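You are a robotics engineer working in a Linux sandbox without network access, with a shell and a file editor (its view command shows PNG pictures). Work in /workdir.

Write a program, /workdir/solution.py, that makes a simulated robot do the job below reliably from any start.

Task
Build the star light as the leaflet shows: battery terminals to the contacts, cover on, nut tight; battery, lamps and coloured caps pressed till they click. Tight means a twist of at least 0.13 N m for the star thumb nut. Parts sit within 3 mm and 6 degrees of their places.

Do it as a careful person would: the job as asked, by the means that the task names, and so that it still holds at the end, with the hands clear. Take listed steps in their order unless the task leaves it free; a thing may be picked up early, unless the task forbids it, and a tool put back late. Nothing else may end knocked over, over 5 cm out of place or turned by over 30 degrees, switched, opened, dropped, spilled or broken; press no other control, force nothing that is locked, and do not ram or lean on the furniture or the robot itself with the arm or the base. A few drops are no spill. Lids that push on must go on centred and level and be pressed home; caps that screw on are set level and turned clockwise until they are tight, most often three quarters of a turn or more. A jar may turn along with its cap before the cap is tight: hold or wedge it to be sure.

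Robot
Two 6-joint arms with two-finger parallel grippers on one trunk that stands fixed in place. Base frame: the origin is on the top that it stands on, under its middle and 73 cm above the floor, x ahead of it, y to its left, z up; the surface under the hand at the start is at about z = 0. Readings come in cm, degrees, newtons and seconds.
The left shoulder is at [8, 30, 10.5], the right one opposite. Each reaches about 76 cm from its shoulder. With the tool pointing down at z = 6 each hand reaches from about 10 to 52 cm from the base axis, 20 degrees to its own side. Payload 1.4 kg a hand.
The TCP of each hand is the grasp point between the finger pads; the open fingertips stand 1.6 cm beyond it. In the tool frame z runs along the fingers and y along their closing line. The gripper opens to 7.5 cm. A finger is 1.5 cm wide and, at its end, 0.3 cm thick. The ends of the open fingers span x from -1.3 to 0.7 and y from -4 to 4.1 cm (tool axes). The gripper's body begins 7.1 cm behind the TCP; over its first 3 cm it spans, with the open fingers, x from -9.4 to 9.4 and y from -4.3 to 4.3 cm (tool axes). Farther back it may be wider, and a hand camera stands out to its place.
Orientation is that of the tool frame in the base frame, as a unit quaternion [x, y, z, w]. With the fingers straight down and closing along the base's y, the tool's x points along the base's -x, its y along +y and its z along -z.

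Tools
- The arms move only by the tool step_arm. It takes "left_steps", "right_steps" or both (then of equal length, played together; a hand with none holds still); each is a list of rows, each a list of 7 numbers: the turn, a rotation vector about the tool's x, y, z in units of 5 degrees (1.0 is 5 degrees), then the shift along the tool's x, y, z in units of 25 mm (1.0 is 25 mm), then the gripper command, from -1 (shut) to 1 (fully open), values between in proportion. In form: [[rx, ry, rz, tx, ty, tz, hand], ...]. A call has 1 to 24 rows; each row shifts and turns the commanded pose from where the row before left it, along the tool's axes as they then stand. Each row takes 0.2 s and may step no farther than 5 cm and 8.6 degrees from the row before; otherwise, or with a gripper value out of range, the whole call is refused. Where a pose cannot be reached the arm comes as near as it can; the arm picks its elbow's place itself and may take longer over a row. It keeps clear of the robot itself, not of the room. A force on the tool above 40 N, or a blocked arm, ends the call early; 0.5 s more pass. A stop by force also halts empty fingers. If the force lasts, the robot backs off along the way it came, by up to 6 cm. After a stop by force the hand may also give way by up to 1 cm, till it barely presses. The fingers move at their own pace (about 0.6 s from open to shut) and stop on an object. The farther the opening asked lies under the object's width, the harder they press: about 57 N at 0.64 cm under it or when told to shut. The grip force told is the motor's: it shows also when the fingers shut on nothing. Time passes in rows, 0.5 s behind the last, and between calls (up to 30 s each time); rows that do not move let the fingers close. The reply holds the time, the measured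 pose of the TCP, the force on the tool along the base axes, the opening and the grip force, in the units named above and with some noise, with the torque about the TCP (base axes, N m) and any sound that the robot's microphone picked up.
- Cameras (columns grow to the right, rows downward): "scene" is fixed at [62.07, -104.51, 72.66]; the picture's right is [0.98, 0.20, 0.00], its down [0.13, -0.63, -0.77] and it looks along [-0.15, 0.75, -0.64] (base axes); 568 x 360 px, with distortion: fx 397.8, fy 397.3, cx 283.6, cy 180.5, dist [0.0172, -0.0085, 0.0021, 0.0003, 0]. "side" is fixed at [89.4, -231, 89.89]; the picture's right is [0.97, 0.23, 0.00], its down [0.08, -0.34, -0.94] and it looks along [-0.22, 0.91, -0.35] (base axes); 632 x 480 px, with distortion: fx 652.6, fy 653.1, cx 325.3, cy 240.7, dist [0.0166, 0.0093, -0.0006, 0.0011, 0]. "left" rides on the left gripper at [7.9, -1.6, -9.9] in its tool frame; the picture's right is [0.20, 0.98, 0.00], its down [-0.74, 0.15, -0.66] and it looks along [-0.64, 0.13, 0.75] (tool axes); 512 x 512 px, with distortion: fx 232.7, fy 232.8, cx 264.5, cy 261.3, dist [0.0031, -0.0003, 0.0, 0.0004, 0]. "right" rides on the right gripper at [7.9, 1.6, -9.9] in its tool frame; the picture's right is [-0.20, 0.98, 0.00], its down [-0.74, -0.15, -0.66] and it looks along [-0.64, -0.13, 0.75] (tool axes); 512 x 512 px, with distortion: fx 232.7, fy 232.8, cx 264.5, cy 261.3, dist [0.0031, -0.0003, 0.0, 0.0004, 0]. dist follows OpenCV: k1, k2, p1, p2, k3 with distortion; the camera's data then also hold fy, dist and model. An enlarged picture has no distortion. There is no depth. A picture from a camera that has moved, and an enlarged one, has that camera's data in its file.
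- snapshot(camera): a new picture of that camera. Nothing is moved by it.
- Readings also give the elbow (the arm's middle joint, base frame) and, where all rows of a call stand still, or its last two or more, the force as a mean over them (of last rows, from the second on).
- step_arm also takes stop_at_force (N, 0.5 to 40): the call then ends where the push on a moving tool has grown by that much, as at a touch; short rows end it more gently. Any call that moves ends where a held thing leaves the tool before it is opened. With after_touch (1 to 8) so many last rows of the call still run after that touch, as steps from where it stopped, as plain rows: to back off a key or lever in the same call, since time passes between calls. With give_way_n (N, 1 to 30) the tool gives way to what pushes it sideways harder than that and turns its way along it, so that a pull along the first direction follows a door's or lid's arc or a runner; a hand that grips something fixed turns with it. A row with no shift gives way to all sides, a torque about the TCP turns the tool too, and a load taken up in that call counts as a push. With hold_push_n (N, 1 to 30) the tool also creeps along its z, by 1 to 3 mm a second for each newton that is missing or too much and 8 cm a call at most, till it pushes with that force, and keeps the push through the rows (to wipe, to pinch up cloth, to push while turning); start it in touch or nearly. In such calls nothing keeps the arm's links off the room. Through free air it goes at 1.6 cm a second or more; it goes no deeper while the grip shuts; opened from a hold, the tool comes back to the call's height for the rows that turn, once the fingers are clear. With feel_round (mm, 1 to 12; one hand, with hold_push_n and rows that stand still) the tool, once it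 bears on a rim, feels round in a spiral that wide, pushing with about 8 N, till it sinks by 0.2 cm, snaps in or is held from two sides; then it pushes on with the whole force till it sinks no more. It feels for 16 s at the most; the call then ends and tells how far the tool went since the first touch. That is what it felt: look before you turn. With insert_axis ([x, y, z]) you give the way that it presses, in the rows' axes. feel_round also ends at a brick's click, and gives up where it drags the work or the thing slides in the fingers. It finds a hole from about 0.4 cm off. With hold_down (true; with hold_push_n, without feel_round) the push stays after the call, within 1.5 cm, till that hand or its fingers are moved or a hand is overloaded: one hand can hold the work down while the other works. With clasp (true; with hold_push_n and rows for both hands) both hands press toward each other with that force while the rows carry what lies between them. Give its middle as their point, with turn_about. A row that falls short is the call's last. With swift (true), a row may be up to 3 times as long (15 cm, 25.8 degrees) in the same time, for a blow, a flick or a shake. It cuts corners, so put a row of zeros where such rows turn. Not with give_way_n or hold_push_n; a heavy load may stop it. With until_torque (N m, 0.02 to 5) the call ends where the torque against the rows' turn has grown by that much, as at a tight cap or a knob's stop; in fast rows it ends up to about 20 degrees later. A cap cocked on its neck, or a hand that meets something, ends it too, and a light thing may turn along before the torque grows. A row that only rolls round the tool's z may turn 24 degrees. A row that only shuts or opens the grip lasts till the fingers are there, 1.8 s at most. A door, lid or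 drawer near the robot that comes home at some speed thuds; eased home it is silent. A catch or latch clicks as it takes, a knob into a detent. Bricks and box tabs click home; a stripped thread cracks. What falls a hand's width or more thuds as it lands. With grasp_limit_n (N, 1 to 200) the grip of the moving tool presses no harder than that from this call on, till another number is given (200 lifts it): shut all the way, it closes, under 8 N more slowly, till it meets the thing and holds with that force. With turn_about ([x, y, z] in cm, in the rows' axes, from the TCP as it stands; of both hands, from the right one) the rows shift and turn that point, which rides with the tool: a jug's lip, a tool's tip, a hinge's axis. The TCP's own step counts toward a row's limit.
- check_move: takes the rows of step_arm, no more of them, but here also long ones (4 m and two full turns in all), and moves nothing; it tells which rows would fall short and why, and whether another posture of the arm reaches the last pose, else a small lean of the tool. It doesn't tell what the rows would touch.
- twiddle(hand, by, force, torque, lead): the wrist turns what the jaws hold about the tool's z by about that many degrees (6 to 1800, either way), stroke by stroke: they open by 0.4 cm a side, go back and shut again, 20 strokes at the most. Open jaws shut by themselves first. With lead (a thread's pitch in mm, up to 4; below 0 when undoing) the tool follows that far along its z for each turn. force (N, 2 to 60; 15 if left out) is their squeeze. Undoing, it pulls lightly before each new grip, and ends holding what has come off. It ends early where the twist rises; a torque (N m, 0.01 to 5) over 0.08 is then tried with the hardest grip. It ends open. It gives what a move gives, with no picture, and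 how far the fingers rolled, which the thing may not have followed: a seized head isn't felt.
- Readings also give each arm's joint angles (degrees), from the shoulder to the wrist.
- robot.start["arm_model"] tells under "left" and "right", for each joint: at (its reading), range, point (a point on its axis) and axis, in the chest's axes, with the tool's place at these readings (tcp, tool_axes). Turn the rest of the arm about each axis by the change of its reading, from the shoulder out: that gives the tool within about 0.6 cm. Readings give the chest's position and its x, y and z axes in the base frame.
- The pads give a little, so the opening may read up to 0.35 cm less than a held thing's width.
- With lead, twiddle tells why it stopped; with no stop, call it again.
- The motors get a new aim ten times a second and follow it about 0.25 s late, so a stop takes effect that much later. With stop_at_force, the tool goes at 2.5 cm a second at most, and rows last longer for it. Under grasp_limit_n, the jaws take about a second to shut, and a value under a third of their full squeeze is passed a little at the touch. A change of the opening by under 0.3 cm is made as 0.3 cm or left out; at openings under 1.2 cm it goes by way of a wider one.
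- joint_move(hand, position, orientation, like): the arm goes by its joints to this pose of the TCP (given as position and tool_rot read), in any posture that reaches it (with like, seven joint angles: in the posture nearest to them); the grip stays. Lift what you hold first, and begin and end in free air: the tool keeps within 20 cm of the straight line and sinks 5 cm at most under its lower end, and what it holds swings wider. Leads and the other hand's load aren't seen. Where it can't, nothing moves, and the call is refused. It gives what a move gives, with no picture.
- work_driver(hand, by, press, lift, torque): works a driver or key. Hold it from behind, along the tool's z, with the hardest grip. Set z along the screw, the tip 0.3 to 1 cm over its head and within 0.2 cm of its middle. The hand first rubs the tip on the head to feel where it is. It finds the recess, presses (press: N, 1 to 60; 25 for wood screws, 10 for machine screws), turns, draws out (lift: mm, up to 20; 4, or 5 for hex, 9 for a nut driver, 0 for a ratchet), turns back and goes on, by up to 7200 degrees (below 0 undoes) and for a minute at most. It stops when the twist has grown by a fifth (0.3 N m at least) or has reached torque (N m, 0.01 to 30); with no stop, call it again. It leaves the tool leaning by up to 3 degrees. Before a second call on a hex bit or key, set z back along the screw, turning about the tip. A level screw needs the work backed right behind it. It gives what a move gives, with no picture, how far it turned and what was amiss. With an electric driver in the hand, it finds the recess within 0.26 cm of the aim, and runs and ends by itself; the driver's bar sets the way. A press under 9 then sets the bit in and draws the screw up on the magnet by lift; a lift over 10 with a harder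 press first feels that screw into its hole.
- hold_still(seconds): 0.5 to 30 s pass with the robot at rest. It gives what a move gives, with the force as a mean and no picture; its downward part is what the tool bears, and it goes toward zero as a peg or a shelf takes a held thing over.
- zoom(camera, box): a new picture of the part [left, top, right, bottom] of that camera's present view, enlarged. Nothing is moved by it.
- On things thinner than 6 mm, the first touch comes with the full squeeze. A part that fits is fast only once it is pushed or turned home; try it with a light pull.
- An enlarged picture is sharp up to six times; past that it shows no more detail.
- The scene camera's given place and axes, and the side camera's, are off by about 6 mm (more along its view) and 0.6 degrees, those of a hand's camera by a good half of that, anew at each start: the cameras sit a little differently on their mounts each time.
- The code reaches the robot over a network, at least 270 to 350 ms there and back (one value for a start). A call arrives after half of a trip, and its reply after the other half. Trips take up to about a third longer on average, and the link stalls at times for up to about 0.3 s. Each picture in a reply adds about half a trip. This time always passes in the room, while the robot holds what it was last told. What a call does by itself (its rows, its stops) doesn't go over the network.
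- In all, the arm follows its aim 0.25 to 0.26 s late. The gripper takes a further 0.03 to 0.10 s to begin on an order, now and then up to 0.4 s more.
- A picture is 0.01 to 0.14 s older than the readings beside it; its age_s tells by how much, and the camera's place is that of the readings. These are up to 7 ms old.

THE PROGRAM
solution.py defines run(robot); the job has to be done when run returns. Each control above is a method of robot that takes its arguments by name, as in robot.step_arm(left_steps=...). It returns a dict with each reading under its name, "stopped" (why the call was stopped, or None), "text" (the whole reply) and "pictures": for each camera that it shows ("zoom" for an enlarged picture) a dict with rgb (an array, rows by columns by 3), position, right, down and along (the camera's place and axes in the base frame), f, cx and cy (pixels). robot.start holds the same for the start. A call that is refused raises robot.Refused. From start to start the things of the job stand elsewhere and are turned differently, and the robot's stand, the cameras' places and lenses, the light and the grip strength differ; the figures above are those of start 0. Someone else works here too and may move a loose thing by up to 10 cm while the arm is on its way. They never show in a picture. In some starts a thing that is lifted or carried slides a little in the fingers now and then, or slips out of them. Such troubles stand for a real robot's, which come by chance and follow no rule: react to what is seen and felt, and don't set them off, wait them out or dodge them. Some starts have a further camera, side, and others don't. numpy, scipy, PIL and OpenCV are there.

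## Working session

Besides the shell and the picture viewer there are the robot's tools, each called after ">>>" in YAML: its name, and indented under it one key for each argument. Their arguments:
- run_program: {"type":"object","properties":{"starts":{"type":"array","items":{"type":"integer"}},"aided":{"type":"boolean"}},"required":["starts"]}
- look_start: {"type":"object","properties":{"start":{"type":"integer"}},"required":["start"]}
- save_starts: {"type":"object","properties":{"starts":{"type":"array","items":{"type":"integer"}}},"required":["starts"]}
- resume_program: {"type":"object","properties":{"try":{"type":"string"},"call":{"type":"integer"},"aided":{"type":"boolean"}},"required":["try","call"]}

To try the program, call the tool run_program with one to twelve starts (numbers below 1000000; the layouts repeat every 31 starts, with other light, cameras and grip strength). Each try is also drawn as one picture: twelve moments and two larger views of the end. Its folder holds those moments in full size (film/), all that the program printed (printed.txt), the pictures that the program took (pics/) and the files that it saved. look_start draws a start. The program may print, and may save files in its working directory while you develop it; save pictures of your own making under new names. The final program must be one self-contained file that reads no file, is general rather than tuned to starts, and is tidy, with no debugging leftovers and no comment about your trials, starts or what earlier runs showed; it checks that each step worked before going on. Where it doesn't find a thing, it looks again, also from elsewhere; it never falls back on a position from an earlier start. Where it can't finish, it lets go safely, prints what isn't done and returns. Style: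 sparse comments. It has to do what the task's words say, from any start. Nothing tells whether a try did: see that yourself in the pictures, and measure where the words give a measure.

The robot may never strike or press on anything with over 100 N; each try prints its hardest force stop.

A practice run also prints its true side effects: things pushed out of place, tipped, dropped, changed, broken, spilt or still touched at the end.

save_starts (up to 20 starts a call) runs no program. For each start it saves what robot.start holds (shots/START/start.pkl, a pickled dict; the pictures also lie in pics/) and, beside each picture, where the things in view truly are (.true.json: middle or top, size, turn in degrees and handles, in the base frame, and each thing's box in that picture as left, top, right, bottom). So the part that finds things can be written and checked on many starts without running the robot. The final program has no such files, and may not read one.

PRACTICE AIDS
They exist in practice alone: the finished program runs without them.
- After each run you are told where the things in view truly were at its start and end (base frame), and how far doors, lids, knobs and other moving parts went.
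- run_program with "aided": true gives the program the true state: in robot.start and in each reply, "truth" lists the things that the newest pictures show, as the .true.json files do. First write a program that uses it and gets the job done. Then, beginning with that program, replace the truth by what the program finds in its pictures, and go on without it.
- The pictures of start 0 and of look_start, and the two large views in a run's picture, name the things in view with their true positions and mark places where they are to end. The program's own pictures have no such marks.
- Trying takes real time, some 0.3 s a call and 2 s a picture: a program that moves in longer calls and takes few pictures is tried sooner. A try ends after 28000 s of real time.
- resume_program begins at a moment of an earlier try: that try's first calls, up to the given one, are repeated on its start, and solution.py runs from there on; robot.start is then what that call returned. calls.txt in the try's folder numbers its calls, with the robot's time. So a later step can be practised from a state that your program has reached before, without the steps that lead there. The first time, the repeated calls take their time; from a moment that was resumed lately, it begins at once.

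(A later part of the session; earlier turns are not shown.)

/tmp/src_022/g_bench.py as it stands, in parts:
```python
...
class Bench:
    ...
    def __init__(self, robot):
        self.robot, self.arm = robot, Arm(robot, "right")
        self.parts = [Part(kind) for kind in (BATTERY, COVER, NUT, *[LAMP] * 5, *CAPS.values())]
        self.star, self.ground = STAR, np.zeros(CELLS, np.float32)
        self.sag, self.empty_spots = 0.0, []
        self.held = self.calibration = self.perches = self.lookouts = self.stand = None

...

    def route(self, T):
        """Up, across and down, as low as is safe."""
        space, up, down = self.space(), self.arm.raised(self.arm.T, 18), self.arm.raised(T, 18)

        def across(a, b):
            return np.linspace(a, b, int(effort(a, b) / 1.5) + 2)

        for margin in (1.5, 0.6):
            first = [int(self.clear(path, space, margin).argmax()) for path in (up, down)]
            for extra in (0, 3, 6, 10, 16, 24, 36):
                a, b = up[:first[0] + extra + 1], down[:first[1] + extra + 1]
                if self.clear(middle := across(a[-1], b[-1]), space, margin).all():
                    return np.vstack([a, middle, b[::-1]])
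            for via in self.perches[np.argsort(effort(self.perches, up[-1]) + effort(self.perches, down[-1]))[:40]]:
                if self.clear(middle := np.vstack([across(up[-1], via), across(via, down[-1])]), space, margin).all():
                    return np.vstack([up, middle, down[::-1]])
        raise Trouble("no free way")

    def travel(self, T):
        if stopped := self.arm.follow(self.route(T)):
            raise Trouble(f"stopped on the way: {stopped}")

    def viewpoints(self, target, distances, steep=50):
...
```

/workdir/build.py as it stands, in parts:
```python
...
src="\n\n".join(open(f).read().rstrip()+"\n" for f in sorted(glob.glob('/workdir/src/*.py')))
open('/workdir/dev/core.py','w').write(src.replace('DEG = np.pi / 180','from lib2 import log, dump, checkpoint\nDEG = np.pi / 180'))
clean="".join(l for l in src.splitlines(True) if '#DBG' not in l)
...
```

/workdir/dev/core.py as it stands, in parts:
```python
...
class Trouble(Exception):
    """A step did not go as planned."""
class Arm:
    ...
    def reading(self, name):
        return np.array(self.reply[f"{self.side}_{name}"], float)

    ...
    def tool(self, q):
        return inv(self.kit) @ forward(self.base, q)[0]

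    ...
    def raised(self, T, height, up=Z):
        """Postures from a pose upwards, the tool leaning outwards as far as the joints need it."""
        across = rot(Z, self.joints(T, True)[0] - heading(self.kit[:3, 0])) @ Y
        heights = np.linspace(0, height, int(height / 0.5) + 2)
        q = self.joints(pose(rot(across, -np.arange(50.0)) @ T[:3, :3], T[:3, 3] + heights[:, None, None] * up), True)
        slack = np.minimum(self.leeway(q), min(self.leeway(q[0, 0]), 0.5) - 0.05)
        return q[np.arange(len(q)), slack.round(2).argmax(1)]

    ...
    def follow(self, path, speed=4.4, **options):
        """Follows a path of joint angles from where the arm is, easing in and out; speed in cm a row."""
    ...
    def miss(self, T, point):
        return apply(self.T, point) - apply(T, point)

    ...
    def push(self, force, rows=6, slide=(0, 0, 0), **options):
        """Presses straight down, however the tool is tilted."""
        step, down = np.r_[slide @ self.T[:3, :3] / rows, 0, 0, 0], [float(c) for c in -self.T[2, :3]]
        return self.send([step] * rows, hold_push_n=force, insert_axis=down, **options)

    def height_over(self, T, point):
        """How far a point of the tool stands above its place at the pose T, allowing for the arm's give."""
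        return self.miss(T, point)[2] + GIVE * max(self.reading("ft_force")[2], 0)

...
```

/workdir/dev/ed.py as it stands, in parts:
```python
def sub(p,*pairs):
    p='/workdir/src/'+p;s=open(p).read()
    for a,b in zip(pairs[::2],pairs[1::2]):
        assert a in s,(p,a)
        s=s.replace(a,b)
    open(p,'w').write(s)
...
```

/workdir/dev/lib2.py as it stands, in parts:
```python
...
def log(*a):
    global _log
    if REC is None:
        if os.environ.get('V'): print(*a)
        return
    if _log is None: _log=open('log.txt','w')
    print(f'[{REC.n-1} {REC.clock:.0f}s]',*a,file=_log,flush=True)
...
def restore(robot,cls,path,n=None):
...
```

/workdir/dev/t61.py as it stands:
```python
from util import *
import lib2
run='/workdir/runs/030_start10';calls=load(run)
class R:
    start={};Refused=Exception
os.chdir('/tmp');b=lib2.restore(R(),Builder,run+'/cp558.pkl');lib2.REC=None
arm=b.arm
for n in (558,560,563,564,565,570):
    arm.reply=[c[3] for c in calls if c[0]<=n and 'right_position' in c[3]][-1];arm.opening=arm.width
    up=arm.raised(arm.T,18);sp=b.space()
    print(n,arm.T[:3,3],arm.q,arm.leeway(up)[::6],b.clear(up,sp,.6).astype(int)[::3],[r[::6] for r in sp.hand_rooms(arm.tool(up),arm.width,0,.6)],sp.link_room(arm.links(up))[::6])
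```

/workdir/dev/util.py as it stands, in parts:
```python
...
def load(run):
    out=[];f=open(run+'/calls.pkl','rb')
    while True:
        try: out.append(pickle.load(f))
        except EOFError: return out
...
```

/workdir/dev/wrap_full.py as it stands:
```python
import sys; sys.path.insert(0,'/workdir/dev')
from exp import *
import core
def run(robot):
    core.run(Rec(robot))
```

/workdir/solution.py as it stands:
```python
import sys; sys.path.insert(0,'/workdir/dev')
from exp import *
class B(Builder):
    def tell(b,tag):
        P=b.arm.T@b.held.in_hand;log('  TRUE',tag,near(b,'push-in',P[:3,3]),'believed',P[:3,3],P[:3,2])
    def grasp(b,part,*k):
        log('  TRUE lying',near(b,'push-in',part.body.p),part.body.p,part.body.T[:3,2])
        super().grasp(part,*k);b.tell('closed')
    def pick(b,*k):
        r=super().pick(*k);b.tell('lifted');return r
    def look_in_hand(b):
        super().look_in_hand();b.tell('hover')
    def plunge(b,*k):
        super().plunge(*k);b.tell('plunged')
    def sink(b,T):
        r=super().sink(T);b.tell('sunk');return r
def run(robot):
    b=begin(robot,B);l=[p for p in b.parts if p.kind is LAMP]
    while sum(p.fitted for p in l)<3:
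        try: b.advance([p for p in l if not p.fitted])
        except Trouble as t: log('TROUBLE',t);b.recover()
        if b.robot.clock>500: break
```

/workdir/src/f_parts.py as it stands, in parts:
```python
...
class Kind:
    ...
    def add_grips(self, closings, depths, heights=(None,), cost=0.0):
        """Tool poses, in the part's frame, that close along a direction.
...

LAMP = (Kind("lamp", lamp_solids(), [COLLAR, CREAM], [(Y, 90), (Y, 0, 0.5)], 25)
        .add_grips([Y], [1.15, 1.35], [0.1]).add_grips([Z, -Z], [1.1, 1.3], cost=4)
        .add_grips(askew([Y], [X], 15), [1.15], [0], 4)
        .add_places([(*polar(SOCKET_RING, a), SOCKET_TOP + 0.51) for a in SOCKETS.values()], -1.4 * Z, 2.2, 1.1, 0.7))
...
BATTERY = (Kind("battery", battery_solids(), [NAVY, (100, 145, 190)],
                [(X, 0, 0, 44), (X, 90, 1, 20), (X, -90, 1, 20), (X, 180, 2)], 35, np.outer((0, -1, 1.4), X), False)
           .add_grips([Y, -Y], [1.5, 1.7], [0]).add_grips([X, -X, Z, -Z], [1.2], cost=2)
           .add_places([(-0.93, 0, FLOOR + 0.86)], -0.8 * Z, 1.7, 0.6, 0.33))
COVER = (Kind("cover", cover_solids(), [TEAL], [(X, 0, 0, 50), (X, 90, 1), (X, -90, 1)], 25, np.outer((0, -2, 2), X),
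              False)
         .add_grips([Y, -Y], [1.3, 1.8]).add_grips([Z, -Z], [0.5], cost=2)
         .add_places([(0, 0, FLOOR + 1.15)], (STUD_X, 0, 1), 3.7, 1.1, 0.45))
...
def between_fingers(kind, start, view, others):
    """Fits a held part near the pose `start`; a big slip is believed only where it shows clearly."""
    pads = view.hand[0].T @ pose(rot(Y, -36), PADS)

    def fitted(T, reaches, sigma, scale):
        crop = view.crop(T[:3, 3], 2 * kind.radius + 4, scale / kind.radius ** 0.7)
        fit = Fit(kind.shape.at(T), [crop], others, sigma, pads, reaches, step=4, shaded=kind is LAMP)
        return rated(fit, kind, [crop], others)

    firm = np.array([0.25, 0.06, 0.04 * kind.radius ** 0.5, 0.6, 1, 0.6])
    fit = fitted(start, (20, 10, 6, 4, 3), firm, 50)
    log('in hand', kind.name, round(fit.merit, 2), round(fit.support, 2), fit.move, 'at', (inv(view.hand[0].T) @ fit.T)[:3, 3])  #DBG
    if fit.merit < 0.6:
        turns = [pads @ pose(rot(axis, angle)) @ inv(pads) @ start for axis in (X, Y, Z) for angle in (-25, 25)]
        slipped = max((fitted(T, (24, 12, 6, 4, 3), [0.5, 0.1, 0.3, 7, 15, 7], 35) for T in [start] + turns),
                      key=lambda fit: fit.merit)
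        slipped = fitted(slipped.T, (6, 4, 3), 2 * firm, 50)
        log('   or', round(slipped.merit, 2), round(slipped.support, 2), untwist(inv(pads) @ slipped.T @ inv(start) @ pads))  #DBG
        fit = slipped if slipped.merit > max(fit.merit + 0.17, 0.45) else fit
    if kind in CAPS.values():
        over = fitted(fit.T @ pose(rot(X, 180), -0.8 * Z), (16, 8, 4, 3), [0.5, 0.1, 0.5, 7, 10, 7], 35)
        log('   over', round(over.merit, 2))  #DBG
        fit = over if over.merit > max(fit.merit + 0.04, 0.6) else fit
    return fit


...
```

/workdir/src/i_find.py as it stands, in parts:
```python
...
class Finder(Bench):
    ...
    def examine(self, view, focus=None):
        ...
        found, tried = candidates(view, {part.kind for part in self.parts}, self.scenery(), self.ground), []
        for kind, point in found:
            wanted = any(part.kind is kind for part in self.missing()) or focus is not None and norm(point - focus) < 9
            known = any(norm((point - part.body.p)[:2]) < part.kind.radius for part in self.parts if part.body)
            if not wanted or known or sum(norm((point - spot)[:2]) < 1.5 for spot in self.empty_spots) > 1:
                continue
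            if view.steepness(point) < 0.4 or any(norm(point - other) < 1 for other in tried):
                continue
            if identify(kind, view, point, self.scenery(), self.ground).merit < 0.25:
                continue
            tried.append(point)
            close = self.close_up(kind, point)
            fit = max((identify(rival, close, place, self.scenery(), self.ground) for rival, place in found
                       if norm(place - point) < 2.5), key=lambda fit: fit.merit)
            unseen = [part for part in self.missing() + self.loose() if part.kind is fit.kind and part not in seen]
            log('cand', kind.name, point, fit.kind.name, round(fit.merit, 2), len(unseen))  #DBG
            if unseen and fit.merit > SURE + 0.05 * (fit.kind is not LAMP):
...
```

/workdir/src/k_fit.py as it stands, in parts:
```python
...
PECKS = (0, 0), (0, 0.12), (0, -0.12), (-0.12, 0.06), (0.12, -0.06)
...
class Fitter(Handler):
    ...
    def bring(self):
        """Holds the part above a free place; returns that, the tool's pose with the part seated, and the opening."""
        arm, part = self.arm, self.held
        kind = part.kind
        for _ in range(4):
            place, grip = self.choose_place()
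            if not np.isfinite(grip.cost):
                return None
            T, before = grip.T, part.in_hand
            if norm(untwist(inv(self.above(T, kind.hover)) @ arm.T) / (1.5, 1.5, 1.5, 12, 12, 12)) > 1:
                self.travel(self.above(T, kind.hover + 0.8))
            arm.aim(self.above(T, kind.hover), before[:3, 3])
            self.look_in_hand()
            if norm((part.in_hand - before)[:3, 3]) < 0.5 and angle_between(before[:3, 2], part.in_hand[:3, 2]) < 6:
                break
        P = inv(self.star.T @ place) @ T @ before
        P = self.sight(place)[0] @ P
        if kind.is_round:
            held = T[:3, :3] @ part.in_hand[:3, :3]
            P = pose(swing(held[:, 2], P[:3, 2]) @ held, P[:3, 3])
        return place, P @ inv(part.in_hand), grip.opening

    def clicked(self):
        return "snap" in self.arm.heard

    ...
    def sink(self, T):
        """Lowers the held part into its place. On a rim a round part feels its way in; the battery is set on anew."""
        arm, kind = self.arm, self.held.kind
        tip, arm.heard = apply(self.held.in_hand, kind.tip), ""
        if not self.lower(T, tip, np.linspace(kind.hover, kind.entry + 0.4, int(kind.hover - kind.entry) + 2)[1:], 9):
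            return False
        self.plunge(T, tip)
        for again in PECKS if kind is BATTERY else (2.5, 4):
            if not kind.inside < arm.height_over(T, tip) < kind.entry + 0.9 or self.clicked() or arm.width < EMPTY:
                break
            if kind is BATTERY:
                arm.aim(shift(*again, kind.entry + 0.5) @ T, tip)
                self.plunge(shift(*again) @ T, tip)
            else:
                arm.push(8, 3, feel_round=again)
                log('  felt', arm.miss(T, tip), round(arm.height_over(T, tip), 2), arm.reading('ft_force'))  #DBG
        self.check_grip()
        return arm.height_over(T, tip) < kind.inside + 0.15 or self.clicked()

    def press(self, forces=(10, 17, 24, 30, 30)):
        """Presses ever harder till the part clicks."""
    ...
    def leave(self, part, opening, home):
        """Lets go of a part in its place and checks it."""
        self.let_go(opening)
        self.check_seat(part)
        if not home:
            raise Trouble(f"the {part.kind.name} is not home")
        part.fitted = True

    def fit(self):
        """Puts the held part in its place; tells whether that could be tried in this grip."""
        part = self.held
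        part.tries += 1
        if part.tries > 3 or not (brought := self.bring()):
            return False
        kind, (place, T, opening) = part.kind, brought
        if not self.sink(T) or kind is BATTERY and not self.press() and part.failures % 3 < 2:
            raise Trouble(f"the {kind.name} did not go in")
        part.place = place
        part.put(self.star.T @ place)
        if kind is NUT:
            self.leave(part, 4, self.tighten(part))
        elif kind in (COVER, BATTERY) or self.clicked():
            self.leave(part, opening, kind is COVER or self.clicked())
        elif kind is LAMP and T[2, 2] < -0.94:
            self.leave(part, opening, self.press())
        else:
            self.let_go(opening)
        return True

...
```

```bash
cd /workdir; cat dev/ed.py; python3 - <<'E'
import sys; sys.path.insert(0,'/workdir/dev')
from ed import *
sub('f_parts.py','    if fit.merit < 0.6:\n        turns','    if fit.merit < 0.6 and kind is not LAMP:\n        turns',
    '[(Y, 90), (Y, 0, 0.5)], 25)','[(Y, 90), (Y, 0, 0.5)], 32)',
    '.add_grips([Y, -Y], [1.5, 1.7], [0])','.add_grips([Y, -Y], [1.75, 1.9], [0])')
sub('i_find.py','self.ground).merit < 0.25:','self.ground).merit < 0.2:')
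sub('k_fit.py','''        return "snap" in self.arm.heard''','''        return self.arm.heard.rfind("snap") > self.arm.heard.rfind("pop")''',
'''        for again in PECKS if kind is BATTERY else (2.5, 4):''','''        for again in {BATTERY: PECKS, LAMP: (3.5,)}.get(kind, (2.5, 4)):''',
'''            else:
                arm.push(8, 3, feel_round=again)
                log('  felt', arm.miss(T, tip), round(arm.height_over(T, tip), 2), arm.reading('ft_force'))  #DBG
''','''            elif not arm.push(8, 3, feel_round=again) and kind is LAMP:
                return self.clicked()
            log('  felt', arm.miss(T, tip), round(arm.height_over(T, tip), 2), arm.reading('ft_force'))  #DBG
''',
'''        if not home:
            raise Trouble(f"the {part.kind.name} is not home")''','''        if not home and not (part.kind is BATTERY and self.clicked()):
            raise Trouble(f"the {part.kind.name} is not home")''',
'''        if part.tries > 3 or not (brought := self.bring()):''','''        if part.tries > (1 if part.kind is LAMP else 3) or not (brought := self.bring()):''',
'''        if not self.sink(T) or kind is BATTERY and not self.press() and part.failures % 3 < 2:''','''        if not self.sink(T):''',
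'''        elif kind in (COVER, BATTERY) or self.clicked():
            self.leave(part, opening, kind is COVER or self.clicked())
''','''        elif kind is COVER or self.clicked():
            self.leave(part, opening, True)
        elif kind is BATTERY:
            self.leave(part, opening, self.press((10, 17, 24)))
''')
sub('g_bench.py','''    def route(self, T):
        """Up, across and down, as low as is safe."""
        space, up, down = self.space(), self.arm.raised(self.arm.T, 18), self.arm.raised(T, 18)
''','''    def route(self, start, goal):
        """Up, across and down, as low as is safe."""
        space, up, down = self.space(), self.arm.raised(start, 18), self.arm.raised(goal, 18)
''','''        raise Trouble("no free way")

    def travel(self, T):
        if stopped := self.arm.follow(self.route(T)):
            raise Trouble(f"stopped on the way: {stopped}")
''','''        return None

    def travel(self, T):
        """Takes a free way to a pose; out of a corner it first goes back along the way it came."""
        arm, back = self.arm, np.array([self.arm.q, *self.trail[::-1]])
        for n in sorted({0, min(1, len(self.trail)), len(self.trail) // 2, len(self.trail)}):
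            if (path := self.route(arm.tool(back[n]), T)) is not None:
                self.trail = []
                if stopped := arm.follow(np.vstack([back[1:n], path])):
                    raise Trouble(f"stopped on the way: {stopped}")
                self.trail = path
                return
        raise Trouble("no free way")
''','self.sag, self.empty_spots = 0.0, []','self.sag, self.empty_spots, self.trail = 0.0, [], []')
E
python3 build.py; grep -h "SOUND" runs/030*/log.txt | sed 's/.*SOUND//' | sort | uniq -c; cd dev; python3 t61.py
```

```text
def sub(p,*pairs):
    p='/workdir/src/'+p;s=open(p).read()
    for a,b in zip(pairs[::2],pairs[1::2]):
        assert a in s,(p,a)
        s=s.replace(a,b)
    open(p,'w').write(s)
def cut(p,a,b,new):
    p='/workdir/src/'+p;s=open(p).read();i=s.index(a);j=s.index(b,i) if b else len(s)
    open(p,'w').write(s[:i]+new+s[j:])
      3  heard pop
     51  heard snap
558 [ 5.35 -6.38  9.41] [-1.92 21.45 86.01 73.51 90.16 91.66] [10.84  4.2   1.42  1.26  1.04  0.79  0.54] [1 1 1 1 1 1 1 1 1 1 1 1 1] [array([ 7.12, 10.04, 12.86, 16.31, 19.04, 21.91, 24.88]), array([ 2.46,  5.38,  8.2 , 10.82, 13.55, 16.29, 19.04])] [15.87 18.79 14.98 15.47 15.8  16.02 16.15]
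560 [-47.08 -10.39   8.17] [84.01 36.36 69.43 82.71 77.92 55.18] [ 1.6   0.6   0.67  0.47  1.58  0.94 -1.07] [1 1 0 0 0 0 0 0 0 0 0 0 0] [array([ 9.99, -3.99, -7.08, -7.84, -7.59, -5.81, -6.98]), array([ 6.46,  9.28, 12.02, 14.79, 17.54, 20.34, 21.62])] [17.25 19.16 20.64 28.16 14.85 15.22 16.28]
563 [-47.08 -10.39   8.17] [84.01 36.36 69.43 82.71 77.92 55.18] [ 1.6   0.6   0.67  0.47  1.58  0.94 -1.07] [1 1 0 0 0 0 0 0 0 0 0 0 0] [array([ 9.99, -3.99, -7.08, -7.84, -7.59, -5.81, -6.98]), array([ 6.46,  9.28, 12.02, 14.79, 17.54, 20.34, 21.62])] [17.25 19.16 20.64 28.16 14.85 15.22 16.28]
564 [-47.09 -10.38   8.16] [84.01 36.39 69.38 82.72 77.92 55.19] [ 1.59  0.58  0.65  0.46  1.57  0.95 -1.06] [1 1 0 0 0 0 0 0 0 0 0 0 0] [array([ 9.99, -3.99, -7.09, -7.84, -7.59, -5.81, -6.98]), array([ 6.46,  9.27, 12.02, 14.79, 17.54, 20.34, 21.62])] [17.25 19.15 20.64 28.16 14.85 15.22 16.28]
565 [-47.2  -10.35  11.23] [84.02 32.11 68.37 83.55 77.79 55.08] [ 0.79  0.86  0.68  1.81  0.7  -1.03 -1.1 ] [0 0 0 0 0 0 0 0 0 0 0 0 0] [array([-3.86, -6.97, -7.74, -7.5 , -5.92, -4.57, -4.  ]), array([ 9.4 , 12.15, 14.92, 17.67, 20.47, 22.32, 24.66])] [19.27 20.39 27.17 14.86 15.23 15.32 16.12]
570 [-47.26 -10.37  11.34] [84.08 31.95 68.34 83.5  77.7  55.17] [ 0.84  0.91  0.72  1.85  0.49 -1.21 -1.25] [0 0 0 0 0 0 0 0 0 0 0 0 0] [array([-3.76, -6.87, -8.33, -7.4 , -5.83, -4.47, -3.74]), array([ 9.5 , 12.25, 15.02, 17.78, 19.86, 22.38, 24.64])] [18.71 20.47 27.27 14.88 15.24 15.33 16.05]
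```

```bash
cd /workdir/dev; cat > t62.py <<'E'
from util import *
import lib2
run='/workdir/runs/030_start10';calls=load(run)
class R:
    start={};Refused=Exception
os.chdir('/tmp');b=lib2.restore(R(),Builder,run+'/cp558.pkl');lib2.REC=None
arm=b.arm
def at(n): arm.reply=[c[3] for c in calls if c[0]<=n and 'right_position' in c[3]][-1];arm.opening=arm.width;return arm.T
A=at(558);B=at(560);b.trail=b.route(A,B);print(None if b.trail is None else len(b.trail));at(565)
arm.follow=lambda p:print(len(p),arm.tool(p)[::5,:3,3])
t=time.time();b.travel(A);print(time.time()-t)
E
python3 t62.py; cd ..; cp dev/wrap_full.py solution.py
```

```text
89
89 [[-47.08 -10.39   8.17]
 [-45.24  -8.41   8.24]
 [-42.75  -6.13   8.33]
 [-40.06  -4.08   8.42]
 [-37.2   -2.28   8.51]
 [-34.18  -0.75   8.59]
 [-31.04   0.51   8.67]
 [-27.79   1.48   8.75]
 [-24.47   2.15   8.82]
 [-21.09   2.51   8.9 ]
 [-17.7    2.57   8.97]
 [-14.31   2.31   9.03]
 [-10.96   1.75   9.1 ]
 [ -7.67   0.88   9.16]
 [ -4.47  -0.3    9.22]
 [ -1.39  -1.76   9.28]
 [  1.54  -3.5    9.33]
 [  4.3   -5.51   9.39]]
1.1693263053894043
```

>>> run_program:
  starts: [10,15,2,26,29,17]

```text
start 10: the program ran to its end; ended at 1411 s after 864 calls; force stops 0; side effects: none; picture: runs/033_start10/film.png
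truly, at the start (base frame, cm): star battery cover middle [26.4, 1.6, 2.1], turned -45.0 degrees; block battery middle [15.3, 2.3, 1.8], turned -38.0 degrees; star thumb nut middle [20.6, -0.1, 1.6], turned -41.0 degrees; push-in lamp middle [29.9, 6.6, 1.7], turned -13.0 degrees; red lamp cap middle [69.3, -35.6, 2.8], turned -90.0 degrees; push-in lamp middle [21.3, 11.8, 0.8], turned 159.0 degrees; green lamp cap middle [61.2, -29.9, 2.8], turned -109.0 degrees; push-in lamp middle [20.3, -18.3, 1.0], turned -164.0 degrees; yellow lamp cap middle [62.0, -40.7, 2.8], turned -50.0 degrees; push-in lamp middle [14.5, -4.6, 1.7], turned -113.0 degrees; blue lamp cap middle [53.1, -35.3, 2.8], turned -78.0 degrees; push-in lamp middle [18.9, -13.0, 1.7], turned 34.0 degrees; pink lamp cap middle [56.9, -43.5, 2.8], turned -60.0 degrees; kraft party bag middle [45.5, 22.9, 6.5]; star light case middle [43.6, -17.2, 3.3], turned -45.0 degrees; star light kit board middle [43.3, -17.5, 1.1], turned -45.0 degrees
truly, at the end (base frame, cm): star battery cover middle [42.5, -18.2, 3.6], turned -45.0 degrees; block battery middle [42.0, -17.6, 3.4], turned -45.0 degrees; star thumb nut middle [44.6, -20.2, 5.5], turned 93.0 degrees; push-in lamp middle [38.6, -10.4, 4.2], turned 170.0 degrees; red lamp cap middle [48.8, -12.0, 4.8], turned -153.0 degrees; push-in lamp middle [50.4, -22.2, 4.2], turned -10.0 degrees; green lamp cap middle [50.4, -22.2, 4.8], turned -166.0 degrees; push-in lamp middle [41.2, -26.9, 4.2], turned -80.0 degrees; yellow lamp cap middle [41.2, -26.9, 4.8], turned 174.0 degrees; push-in lamp middle [48.8, -12.0, 4.2], turned -118.0 degrees; blue lamp cap middle [33.9, -19.6, 4.8], turned 37.0 degrees; push-in lamp middle [33.9, -19.6, 4.2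], turned 131.0 degrees; pink lamp cap middle [38.6, -10.4, 4.8], turned 48.0 degrees; star light case middle [43.7, -17.1, 3.3], turned -45.0 degrees; star light kit board middle [43.4, -17.5, 1.1], turned -45.0 degrees; favour box middle [10.5, 58.1, 3.3], turned 50.0 degrees
truly, parts that move: car drawer slides from 0 (shut) to 375 (open) mm: 0 at the start, 0 to 0 on the way, 0 at the end
The star light is built.

start 15: the program ran to its end; ended at 3064 s after 1300 calls; force stops 0; side effects: none; picture: runs/033_start15/film.png
truly, at the start (base frame, cm): star battery cover middle [25.4, 7.3, 2.1], turned -5.0 degrees; block battery middle [13.3, -5.1, 1.8], turned -104.0 degrees; star thumb nut middle [32.0, -1.1, 1.6], turned -69.0 degrees; push-in lamp middle [21.1, -5.7, 1.7], turned -14.0 degrees; red lamp cap middle [54.1, -48.9, 2.8], turned -59.0 degrees; push-in lamp middle [32.5, 14.5, 1.7], turned -54.0 degrees; green lamp cap middle [61.0, -19.6, 3.2], turned -45.0 degrees; push-in lamp middle [19.0, -9.3, 1.7], turned -117.0 degrees; yellow lamp cap middle [71.6, -35.0, 2.8], turned -92.0 degrees; push-in lamp middle [44.2, 11.2, 0.8], turned -132.0 degrees; blue lamp cap middle [53.9, -35.9, 2.8], turned 145.0 degrees; push-in lamp middle [35.6, 1.1, 1.7], turned -25.0 degrees; pink lamp cap middle [65.0, -36.6, 2.8], turned 47.0 degrees; star light case middle [43.6, -17.2, 3.3], turned -45.0 degrees; star light kit board middle [43.3, -17.5, 1.1], turned -45.0 degrees; kraft party bag middle [46.3, 19.4, 5.9]
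truly, at the end (base frame, cm): star battery cover middle [42.6, -18.2, 3.6], turned -44.0 degrees; block battery middle [42.0, -17.6, 3.4], turned -44.0 degrees; star thumb nut middle [44.6, -20.2, 5.5], turned 57.0 degrees; push-in lamp middle [48.8, -12.0, 4.2], turned 3.0 degrees; red lamp cap middle [54.1, -48.9, 2.8], turned -59.0 degrees; push-in lamp middle [38.6, -10.4, 4.2], turned 168.0 degrees; green lamp cap middle [61.0, -19.6, 3.2], turned -45.0 degrees; push-in lamp middle [50.5, -22.2, 4.2], turned 175.0 degrees; yellow lamp cap middle [71.6, -35.0, 2.8], turned -92.0 degrees; push-in lamp middle [45.0, 12.1, 0.8], turned 46.0 degrees; blue lamp cap middle [53.9, -35.9, 2.8], turned 145.0 degrees; push-in lamp middle [33.9, -19.7, 4.2], turned 133.0 degrees; pink lamp cap middle [65.0, -36.6, 2.8], turned 47.0 degrees; star light case middle [43.7, -17.1, 3.3], turned -45.0 degrees; star light kit board middle [43.4, -17.5, 1.1], turned -45.0 degrees; favour jar lid middle [57.6, 8.1, 8.1], turned 135.0 degrees
trouble: the lamp was not gripped
trouble: the lamp was not gripped
trouble: the lamp was not found
trouble: the lamp was not found
trouble: the lamp was not found
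trouble: the lamp was not found
trouble: the lamp was not found
trouble: the lamp was not found
trouble: the lamp was not found
trouble: the lamp was not found
trouble: the lamp was not found
trouble: the lamp was not found
trouble: the lamp was not found
trouble: the lamp was not found
trouble: the lamp was not found
trouble: the lamp was not found
Stopped: the lamp was not found.
Not fitted: lamp, red cap, green cap, yellow cap, blue cap, pink cap.

start 2: the program ran to its end; ended at 1339 s after 796 calls; force stops 0; side effects: none; picture: runs/033_start2/film.png
truly, at the start (base frame, cm): star battery cover middle [18.6, 3.2, 2.1], turned -34.0 degrees; block battery middle [26.7, -5.3, 1.8], turned -32.0 degrees; star thumb nut middle [32.0, -2.5, 1.6], turned 29.0 degrees; push-in lamp middle [24.0, 9.8, 1.7], turned -137.0 degrees; red lamp cap middle [68.1, -49.6, 1.9], turned -13.0 degrees; push-in lamp middle [14.5, -6.5, 1.7], turned -98.0 degrees; green lamp cap middle [73.9, -33.6, 2.8], turned -52.0 degrees; push-in lamp middle [31.3, 5.3, 1.7], turned -7.0 degrees; yellow lamp cap middle [65.8, -29.6, 2.8], turned -68.0 degrees; push-in lamp middle [29.3, 15.5, 1.7], turned -147.0 degrees; blue lamp cap middle [54.8, -49.4, 2.8], turned 169.0 degrees; push-in lamp middle [37.9, 14.3, 0.8], turned -130.0 degrees; pink lamp cap middle [66.8, -21.9, 2.8], turned -133.0 degrees; kraft party bag middle [45.9, 20.3, 6.0]; star light case middle [43.6, -17.2, 3.3], turned -45.0 degrees; star light kit board middle [43.3, -17.5, 1.1], turned -45.0 degrees
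truly, at the end (base frame, cm): star battery cover middle [42.6, -18.2, 3.6], turned -45.0 degrees; block battery middle [42.1, -17.6, 3.4], turned -45.0 degrees; star thumb nut middle [44.7, -20.2, 5.5], turned -166.0 degrees; push-in lamp middle [48.9, -12.0, 4.2], turned 10.0 degrees; red lamp cap middle [48.9, -12.0, 4.8], turned -132.0 degrees; push-in lamp middle [50.5, -22.3, 4.2], turned -86.0 degrees; green lamp cap middle [50.5, -22.3, 4.8], turned 158.0 degrees; push-in lamp middle [34.0, -19.6, 4.2], turned 112.0 degrees; yellow lamp cap middle [41.3, -27.0, 4.8], turned 179.0 degrees; push-in lamp middle [38.7, -10.4, 4.2], turned 128.0 degrees; blue lamp cap middle [34.0, -19.6, 4.8], turned 177.0 degrees; push-in lamp middle [41.3, -27.0, 4.2], turned 40.0 degrees; pink lamp cap middle [38.7, -10.4, 4.8], turned 65.0 degrees; star light case middle [43.8, -17.2, 3.3], turned -45.0 degrees; star light kit board middle [43.4, -17.5, 1.1], turned -45.0 degrees; favour box middle [10.5, 58.3, 3.3], turned 50.0 degrees
The star light is built.

start 26: the program ran to its end; ended at 1447 s after 862 calls; force stops 0; side effects: none; picture: runs/033_start26/film.png
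truly, at the start (base frame, cm): star battery cover middle [13.6, 2.3, 1.9], turned -4.0 degrees; block battery middle [15.3, -11.2, 1.8], turned -107.0 degrees; star thumb nut middle [21.0, -8.0, 1.6], turned -5.0 degrees; push-in lamp middle [36.8, 15.6, 0.8], turned -91.0 degrees; red lamp cap middle [56.0, -45.9, 2.8], turned 172.0 degrees; push-in lamp middle [25.5, -6.1, 1.7], turned 1.0 degrees; green lamp cap middle [75.1, -30.7, 2.8], turned -132.0 degrees; push-in lamp middle [20.7, 6.7, 1.7], turned 36.0 degrees; yellow lamp cap middle [62.4, -26.9, 2.8], turned -44.0 degrees; push-in lamp middle [12.4, -6.3, 1.7], turned 95.0 degrees; blue lamp cap middle [58.6, -31.3, 2.8], turned -65.0 degrees; push-in lamp middle [31.0, -3.0, 1.7], turned -81.0 degrees; pink lamp cap middle [74.2, -43.6, 1.9], turned 127.0 degrees; kraft party bag middle [45.6, 23.0, 6.7]; star light case middle [43.6, -17.2, 3.3], turned -45.0 degrees; star light kit board middle [43.3, -17.5, 1.1], turned -45.0 degrees
truly, at the end (base frame, cm): star battery cover middle [42.7, -18.4, 3.6], turned -45.0 degrees; block battery middle [42.1, -17.6, 3.4], turned -45.0 degrees; star thumb nut middle [44.7, -20.2, 5.5], turned 150.0 degrees; push-in lamp middle [41.4, -26.9, 4.2], turned -150.0 degrees; red lamp cap middle [48.9, -12.0, 4.8], turned 49.0 degrees; green lamp cap middle [50.6, -22.2, 4.8], turned -170.0 degrees; push-in lamp middle [50.6, -22.2, 4.2], turned -50.0 degrees; yellow lamp cap middle [41.4, -26.9, 4.8], turned 173.0 degrees; push-in lamp middle [34.0, -19.6, 4.2], turned 131.0 degrees; blue lamp cap middle [34.0, -19.6, 4.8], turned 36.0 degrees; push-in lamp middle [48.9, -12.0, 4.2], turned -159.0 degrees; pink lamp cap middle [38.7, -10.4, 4.8], turned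 -164.0 degrees; star light case middle [43.8, -17.1, 3.3], turned -45.0 degrees; star light kit board middle [43.4, -17.5, 1.1], turned -45.0 degrees; kraft party bag middle [46.1, 22.7, 5.9]; leaflet middle [75.7, -10.6, 13.3], turned -45.0 degrees
The star light is built.

start 29: the program ran to its end; ended at 1386 s after 832 calls; force stops 0; side effects: none; picture: runs/033_start29/film.png
truly, at the start (base frame, cm): star battery cover middle [31.0, -0.6, 2.1], turned -116.0 degrees; block battery middle [21.6, 2.2, 1.8], turned -13.0 degrees; star thumb nut middle [15.8, -5.9, 1.6], turned -131.0 degrees; push-in lamp middle [26.9, 9.1, 1.7], turned -61.0 degrees; red lamp cap middle [57.2, -47.5, 2.8], turned -29.0 degrees; push-in lamp middle [40.9, 5.4, 1.7], turned -42.0 degrees; green lamp cap middle [72.7, -27.8, 2.8], turned -50.0 degrees; push-in lamp middle [7.9, -3.6, 1.0], turned 180.0 degrees; yellow lamp cap middle [61.1, -38.9, 2.8], turned 24.0 degrees; push-in lamp middle [24.1, 6.7, 1.7], turned 15.0 degrees; blue lamp cap middle [62.8, -28.7, 2.8], turned -4.0 degrees; push-in lamp middle [15.0, 0.6, 1.7], turned -156.0 degrees; pink lamp cap middle [76.4, -43.4, 1.9], turned 68.0 degrees; star light case middle [43.6, -17.2, 3.3], turned -45.0 degrees; star light kit board middle [43.3, -17.5, 1.1], turned -45.0 degrees; kraft party bag middle [46.3, 19.4, 5.9]
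truly, at the end (base frame, cm): star battery cover middle [42.6, -18.2, 3.6], turned -44.0 degrees; block battery middle [42.0, -17.6, 3.4], turned -45.0 degrees; star thumb nut middle [44.7, -20.2, 5.5], turned -107.0 degrees; push-in lamp middle [50.5, -22.2, 4.2], turned -83.0 degrees; red lamp cap middle [48.9, -12.0, 4.8], turned 20.0 degrees; push-in lamp middle [41.4, -26.9, 4.2], turned -106.0 degrees; green lamp cap middle [50.5, -22.2, 4.8], turned 150.0 degrees; push-in lamp middle [38.6, -10.4, 4.2], turned 138.0 degrees; yellow lamp cap middle [41.4, -26.9, 4.8], turned 178.0 degrees; push-in lamp middle [34.0, -19.7, 4.2], turned 115.0 degrees; blue lamp cap middle [34.0, -19.7, 4.8], turned 27.0 degrees; push-in lamp middle [48.9, -12.0, 4.2], turned 121.0 degrees; pink lamp cap middle [38.6, -10.4, 4.8], turned -122.0 degrees; star light case middle [43.7, -17.2, 3.3], turned -45.0 degrees; star light kit board middle [43.4, -17.5, 1.1], turned -45.0 degrees; favour box middle [10.5, 58.1, 3.3], turned 50.0 degrees
trouble: the lamp is not home
The star light is built.

start 17: the program ran to its end; ended at 1155 s after 601 calls; force stops 0; side effects: none; picture: runs/033_start17/film.png
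truly, at the start (base frame, cm): star battery cover middle [23.8, -7.8, 2.1], turned -162.0 degrees; block battery middle [4.2, -14.1, 1.8], turned -78.0 degrees; star thumb nut middle [14.4, -6.3, 1.6], turned -164.0 degrees; push-in lamp middle [23.5, 7.5, 1.7], turned 52.0 degrees; red lamp cap middle [40.6, -49.1, 2.8], turned -91.0 degrees; push-in lamp middle [34.3, 3.0, 0.8], turned -65.0 degrees; green lamp cap middle [64.7, -41.7, 2.8], turned -113.0 degrees; push-in lamp middle [8.1, -5.6, 1.7], turned -104.0 degrees; yellow lamp cap middle [53.9, -45.9, 2.8], turned -89.0 degrees; push-in lamp middle [15.5, -11.9, 1.7], turned -74.0 degrees; blue lamp cap middle [68.6, -36.4, 2.8], turned -40.0 degrees; push-in lamp middle [8.9, -17.9, 1.7], turned 60.0 degrees; pink lamp cap middle [52.3, -35.6, 2.8], turned -135.0 degrees; kraft party bag middle [39.2, 12.4, 5.9]; favour jar lid middle [50.6, 1.1, 8.1], turned 135.0 degrees; favour jar middle [50.6, 1.1, 4.3], turned 135.0 degrees
truly, at the end (base frame, cm): star battery cover middle [35.6, -25.3, 3.6], turned -44.0 degrees; block battery middle [34.9, -24.7, 3.4], turned -45.0 degrees; star thumb nut middle [37.6, -27.3, 5.5], turned -13.0 degrees; push-in lamp middle [43.4, -29.2, 4.2], turned -140.0 degrees; red lamp cap middle [40.6, -49.0, 2.8], turned -91.0 degrees; push-in lamp middle [41.7, -19.0, 4.2], turned -172.0 degrees; green lamp cap middle [64.7, -41.7, 2.8], turned -113.0 degrees; push-in lamp middle [31.5, -17.5, 4.2], turned 143.0 degrees; yellow lamp cap middle [53.9, -45.9, 2.8], turned -89.0 degrees; push-in lamp middle [26.9, -26.8, 4.2], turned -110.0 degrees; blue lamp cap middle [68.6, -36.4, 2.8], turned -40.0 degrees; push-in lamp middle [8.9, -17.9, 1.7], turned 60.0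 degrees; pink lamp cap middle [52.3, -35.6, 2.8], turned -135.0 degrees; star light case middle [36.6, -24.2, 3.3], turned -44.0 degrees; star light kit board middle [36.3, -24.5, 1.1], turned -45.0 degrees; favour box middle [3.0, 51.4, 3.3], turned 48.0 degrees
trouble: the nut has moved
trouble: the fingers did not get down to the lamp
trouble: the fingers did not get down to the lamp
trouble: the fingers did not get down to the lamp
trouble: the fingers did not get down to the lamp
trouble: no free way
trouble: no free way
trouble: no free way
trouble: no free way
trouble: no free way
trouble: no free way
trouble: no free way
trouble: no free way
trouble: no free way
trouble: no free way
trouble: no free way
trouble: no free way
Stopped: no free way.
Not fitted: lamp, red cap, green cap, yellow cap, blue cap, pink cap.
```

```bash
cd /workdir; ./L 033_start17 | grep -v "  dip \|CHECKP" | grep -n -B14 -A3 "did not get down" | cut -c1-230 | head -90; ./L 033_start17 | tail -22
```

```text
259-[466 890s] lower 1.1 [-0.06 0.03 1.14] [-0.35 0.94 -0.83] [0.1 0.1 1.4]
260-[467 891s] lower 0.5 [0.04 0.05 0.5 ] [-0.36 0.77 -0.67] [-0.9 0.2 2. ]
261-[468 892s] at grip [-0.05 -0.02 -0. ] [-0.27 0.84 -0.76] [0.1 0.3 1.4]
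262-[469 893s] closed 1.46 1.57 28.4 [-0.05 0.04 -0.08]
263-[470 895s] SOUND heard snap
264-[470 895s] press 10 [-8.25 2.88 5.22] [-2.1 0.2 8.2] 1.46
265-[476 902s] sight 0.74 672 [ 0.13 0.06 -0.15 0.03 -0.14 0.23]
266-[476 902s] sits lamp 0.72 0.74 [ 0. -0.02 0.11 -0.52 0.35 -0.16]
267-[476 902s] CHOOSE lamp [11.66 12.41]
268-[480 909s] confirm lamp 0.76 0.76 [-0.03 0.22 -0.08 0.78 1.8 -0.05] [-24.18 -13.36 1.69] [-0.94 0.33 -0.01]
269-[480 909s] plan lamp 12.0 open 3.17 width 1.57 False tool z [-0.01 -0. -1. ] y [ 0.27 -0.96 -0. ] [-0.03 -0.2 -0.1 -0. -2.13 0.17]
270-[481 913s] lower 2.2 [ 0.05 -0.25 4.37] [-0.21 1.3 0.13] [-0.8 -0.3 -0.2]
271-[482 914s] STOP step_arm stopped in row 2 (right hand): the force on the tool changed by as much as was asked (hand on the robot's body); the commanded pose now lies on the row's line, as far along as the tool got
272-[482 914s] at grip [ 0.06 -0.22 4.15] [-0.46 1.13 -0.08] [ 0.4 -1.3 3.4]
273:[482 914s] TROUBLE the fingers did not get down to the lamp
274-[484 918s] CHOOSE lamp [12.23 13.46]
275-[488 925s] confirm lamp 0.38 0.43 [ 0.09 -0.21 0.15 -0.37 -0.18 0. ] [-31.65 14.85 1.71] [-0.94 -0.35 0.01]
276-[489 925s] confirm lamp 0.45 0.46 [-0.03 0.01 -0.01 0.16 -0.1 -0. ] [-31.65 14.87 1.71] [-0.94 -0.35 0.01]
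--
311-[538 1011s] closed 1.41 1.57 29.7 [-0.03 0.06 -0.14]
312-[539 1013s] press 10 [8.4 2.99 5.12] [-3.8 -0.1 8. ] 1.41
313-[540 1015s] press 17 [8.34 3.01 5.02] [-2.6 -1.7 16.2] 1.41
314-[541 1018s] SOUND heard snap
315-[541 1018s] press 24 [8.27 2.88 4.79] [ 0.8 -2.5 24. ] 1.41
316-[547 1023s] sight 0.74 700 [-0.03 0.12 -0.12 -0.45 0.25 0.47]
317-[547 1023s] sits lamp 0.71 0.78 [-0.02 0.02 0.11 -0.11 -0.38 0.18]
318-[547 1023s] CHOOSE lamp [11.98]
319-[552 1034s] confirm lamp 0.71 0.72 [-0.06 -0.16 0.03 0.13 0.01 -0.01] [-24.1 -13.51 1.71] [-0.94 0.33 -0.01]
320-[552 1034s] plan lamp 12.0 open 3.17 width 1.57 False tool z [-0.22 -0.23 -0.95] y [ 0.27 -0.95 0.17] [ 0.07 0.19 -0.08 0.01 -0.07 0.05]
321-[553 1040s] lower 2.2 [-0.16 0.51 3.79] [-0.64 0.7 0.06] [2.1 1.8 1.5]
322-[554 1042s] lower 1.1 [-0.11 0.4 2.57] [-0.42 0.65 0.01] [ 0.6 -0.1 1.5]
323-[555 1043s] lower 0.5 [-0.13 0.4 2.55] [-0.54 0.7 -0.1 ] [0.7 0.6 1.5]
324-[558 1046s] at grip [-0.12 0.4 2.54] [-0.42 0.65 0.01] [0.4 0.5 0.6]
325:[558 1046s] TROUBLE the fingers did not get down to the lamp
326-[560 1050s] CHOOSE lamp [9.02]
327-[564 1054s] confirm lamp 0.59 0.61 [ 0.03 -0. 0.06 0.34 -0.59 0.04] [-23.99 -13.48 1.77] [-0.94 0.33 -0. ]
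328-[564 1054s] plan lamp 8.4 open 2.57 width 1.57 True tool z [-0.59 -0.3 -0.75] y [ 0.26 -0.95 0.17] [ 0.05 0. -0.05 0.43 0.42 0.5 ]
329-[565 1059s] lower 2.2 [-0.18 0.37 4.54] [ 1.23 0.69 -1.89] [ 0.2 -0.9 1. ]
330-[566 1060s] lower 1.1 [-0.17 0.37 4.49] [ 1.17 0.71 -1.74] [0. 0.3 1.5]
331-[567 1062s] lower 0.5 [-0.18 0.38 4.46] [ 1.17 0.71 -1.74] [-0.4 -1.1 2. ]
332-[568 1063s] lower+ [-0.18 0.36 4.45] [ 1.17 0.71 -1.74]
333-[569 1064s] lower+ [-0.18 0.36 4.45] [ 1.14 0.61 -1.74]
334-[570 1065s] lower+ [-0.18 0.37 4.46] [ 1.29 0.55 -1.65]
335-[573 1068s] at grip [-0.18 0.36 4.45] [ 1.29 0.55 -1.65] [-0.8 0.5 -0.2]
336:[573 1068s] TROUBLE the fingers did not get down to the lamp
337-[575 1072s] CHOOSE lamp [12.58]
338-[579 1078s] confirm lamp 0.55 0.56 [-0.01 0.01 -0. -0.08 -0.22 0.06] [-23.97 -13.47 1.81] [-0.94 0.33 0. ]
339-[579 1078s] plan lamp 12.2 open 2.57 width 1.57 True tool z [-0.59 -0.3 -0.75] y [ 0.26 -0.95 0.17] [ 0.01 -0. -0.01 -0.04 0.03 -0.05]
340-[580 1083s] lower 2.2 [-0.11 0.53 4.52] [ 2.14 0.88 -0.69] [-0.1 0.3 1.5]
341-[581 1085s] lower 1.1 [-0.09 0.42 3.49] [ 1.57 0.57 -0.68] [-1. 1.9 2. ]
342-[582 1086s] lower 0.5 [-0.1 0.53 3.37] [ 1.36 0.53 -0.87] [ 0.2 -0.2 1.6]
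343-[583 1087s] lower+ [-0.1 0.54 3.36] [ 1.47 0.5 -0.91]
344-[586 1090s] at grip [-0.1 0.53 3.34] [ 1.36 0.53 -0.87] [0. 0.5 1.7]
345:[586 1090s] TROUBLE the fingers did not get down to the lamp
346-[588 1094s] CHOOSE lamp [12.98]
347-[588 1094s] TROUBLE no free way
348-[589 1099s] CHOOSE lamp [12.98]
[589 1099s] CHOOSE lamp [12.98]
[589 1099s] TROUBLE no free way
[590 1104s] CHOOSE lamp [12.98]
[590 1104s] TROUBLE no free way
[591 1108s] CHOOSE lamp [12.98]
[591 1108s] TROUBLE no free way
[592 1113s] CHOOSE lamp [12.98]
[592 1113s] TROUBLE no free way
[593 1118s] CHOOSE lamp [12.98]
[593 1118s] TROUBLE no free way
[594 1122s] CHOOSE lamp [12.98]
[594 1122s] TROUBLE no free way
[595 1127s] CHOOSE lamp [12.98]
[595 1127s] TROUBLE no free way
[596 1132s] CHOOSE lamp [12.98]
[596 1132s] TROUBLE no free way
[597 1137s] CHOOSE lamp [12.98]
[597 1137s] TROUBLE no free way
[598 1142s] CHOOSE lamp [12.98]
[598 1142s] TROUBLE no free way
[599 1147s] CHOOSE lamp [12.98]
[599 1147s] TROUBLE no free way
```

```bash
cd /workdir; ./L 033_start15 | grep -v "  dip \|CHECKP" | grep -B14 -A12 "not gripped" | cut -c1-230 | head -90
```

```text
[493 896s] closed 1.42 1.57 29.9 [-0.01 0.06 -0.1 ]
[494 898s] press 10 [-8.27 2.86 5.26] [-0.5 1.3 12.8] 1.42
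[495 900s] SOUND heard snap
[495 900s] press 17 [-8.27 2.84 5.07] [ 0.3 1.4 16.7] 1.42
[501 906s] sight 0.82 515 [ 0.13 0.06 -0.1 -0.06 0.02 0.03]
[501 906s] sits lamp 0.73 0.77 [ 0.02 -0.01 0.11 0.04 0.36 0.17]
[501 906s] CHOOSE lamp [21.89]
[505 912s] confirm lamp 0.58 0.59 [ 0.01 0.05 0.18 0.59 -0.15 0. ] [-19.48 21.95 0.77] [-1. 0. 0.]
[505 912s] plan lamp 21.6 open 2.57 width 1.57 False tool z [-0.01 0.31 -0.95] y [ 0.06 -0.95 -0.31] [ 0.18 -0.05 0.03 -0. 0.06 0.18]
[506 918s] lower 2.2 [ 0.22 -0.63 2.22] [-0.26 -0.49 0.67] [-0.8 0.4 1.5]
[507 919s] lower 1.1 [ 0.01 -0.31 1.17] [-0.15 -0.54 0.57] [-0.6 -1.7 2. ]
[508 920s] lower 0.5 [ 0.02 -0.16 0.29] [-0.41 -0.55 0.68] [-3. -2.8 0.3]
[509 921s] at grip [-0. -0.05 -0. ] [-0.42 -0.55 0.68] [-6. -7.3 -0.4]
[510 923s] closed 0.0 1.57 20.6 [-0.03 0.55 0.28]
[510 923s] TROUBLE the lamp was not gripped
[515 930s] survey [ 65.27 32.99 61.48 74.96 109.3 -89.9 ] ['lamp']
[516 930s] cand lamp [-19.33 22.1 1.67] lamp 0.41 1
[516 930s] CHOOSE lamp [21.45]
[521 943s] confirm lamp 0.52 0.33 [ 0. 0.14 -0.1 0.74 0.1 -0.01] [-19.59 22.45 0.79] [-1. 0. 0.]
[521 943s] plan lamp 20.0 open 2.02 width 1.57 False tool z [-0.01 0.34 -0.94] y [-0.02 0.94 0.34] [ 0.11 0.14 0.05 0. -0.2 1.23]
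[522 949s] lower 2.2 [ 0.1 -0.78 2.13] [ 0.28 -0.06 -0.26] [2.3 0.6 1.1]
[523 950s] lower 1.1 [-0.05 -0.37 1.17] [-0.04 0.03 -0.1 ] [-4.3 -3.8 0.6]
[524 951s] lower 0.5 [-0. -0.17 0.43] [ 0.08 -0.03 0. ] [-7. -5.5 -1.1]
[525 952s] at grip [0. 0.01 0.03] [ 0.07 -0.01 -0.1 ] [-6.3 -6.2 -0.6]
[526 954s] closed 0.07 1.57 1.4 [-0.1 0.67 0.41]
[526 954s] TROUBLE the lamp was not gripped
[531 960s] survey [47.5 34.44 53.84 76.57 89.21 72.09] ['lamp']
[534 970s] survey [ 24.98 9.65 86.02 54.17 89.41 104.13] ['lamp']
[537 978s] survey [ 47.16 10.79 87.95 66.13 88.86 100.8 ] ['lamp']
[540 987s] survey [50.42 39.23 45.06 80.54 89.97 14.92] ['lamp']
[541 987s] cand lamp [17.87 16.49 1.67] lamp 0.12 1
[544 997s] survey [22.57 20.85 61.62 82.39 89.88 74.89] ['lamp']
[547 1004s] survey [33.55 17.1 83.93 69.53 70.13 86.55] ['lamp']
[550 1010s] survey [50.42 39.23 45.06 80.54 89.97 14.92] ['lamp']
[551 1010s] cand lamp [19.35 16.5 1.67] lamp 0.13 1
[554 1020s] survey [ 53.42 34.83 53.14 76.87 90.76 -42.19] ['lamp']
[558 1030s] survey [-3.29 37.9 62.24 82.22 54.93 73.89] ['lamp']
[561 1035s] survey [50.23 23.57 75.09 71.41 70.41 87.95] ['lamp']
```

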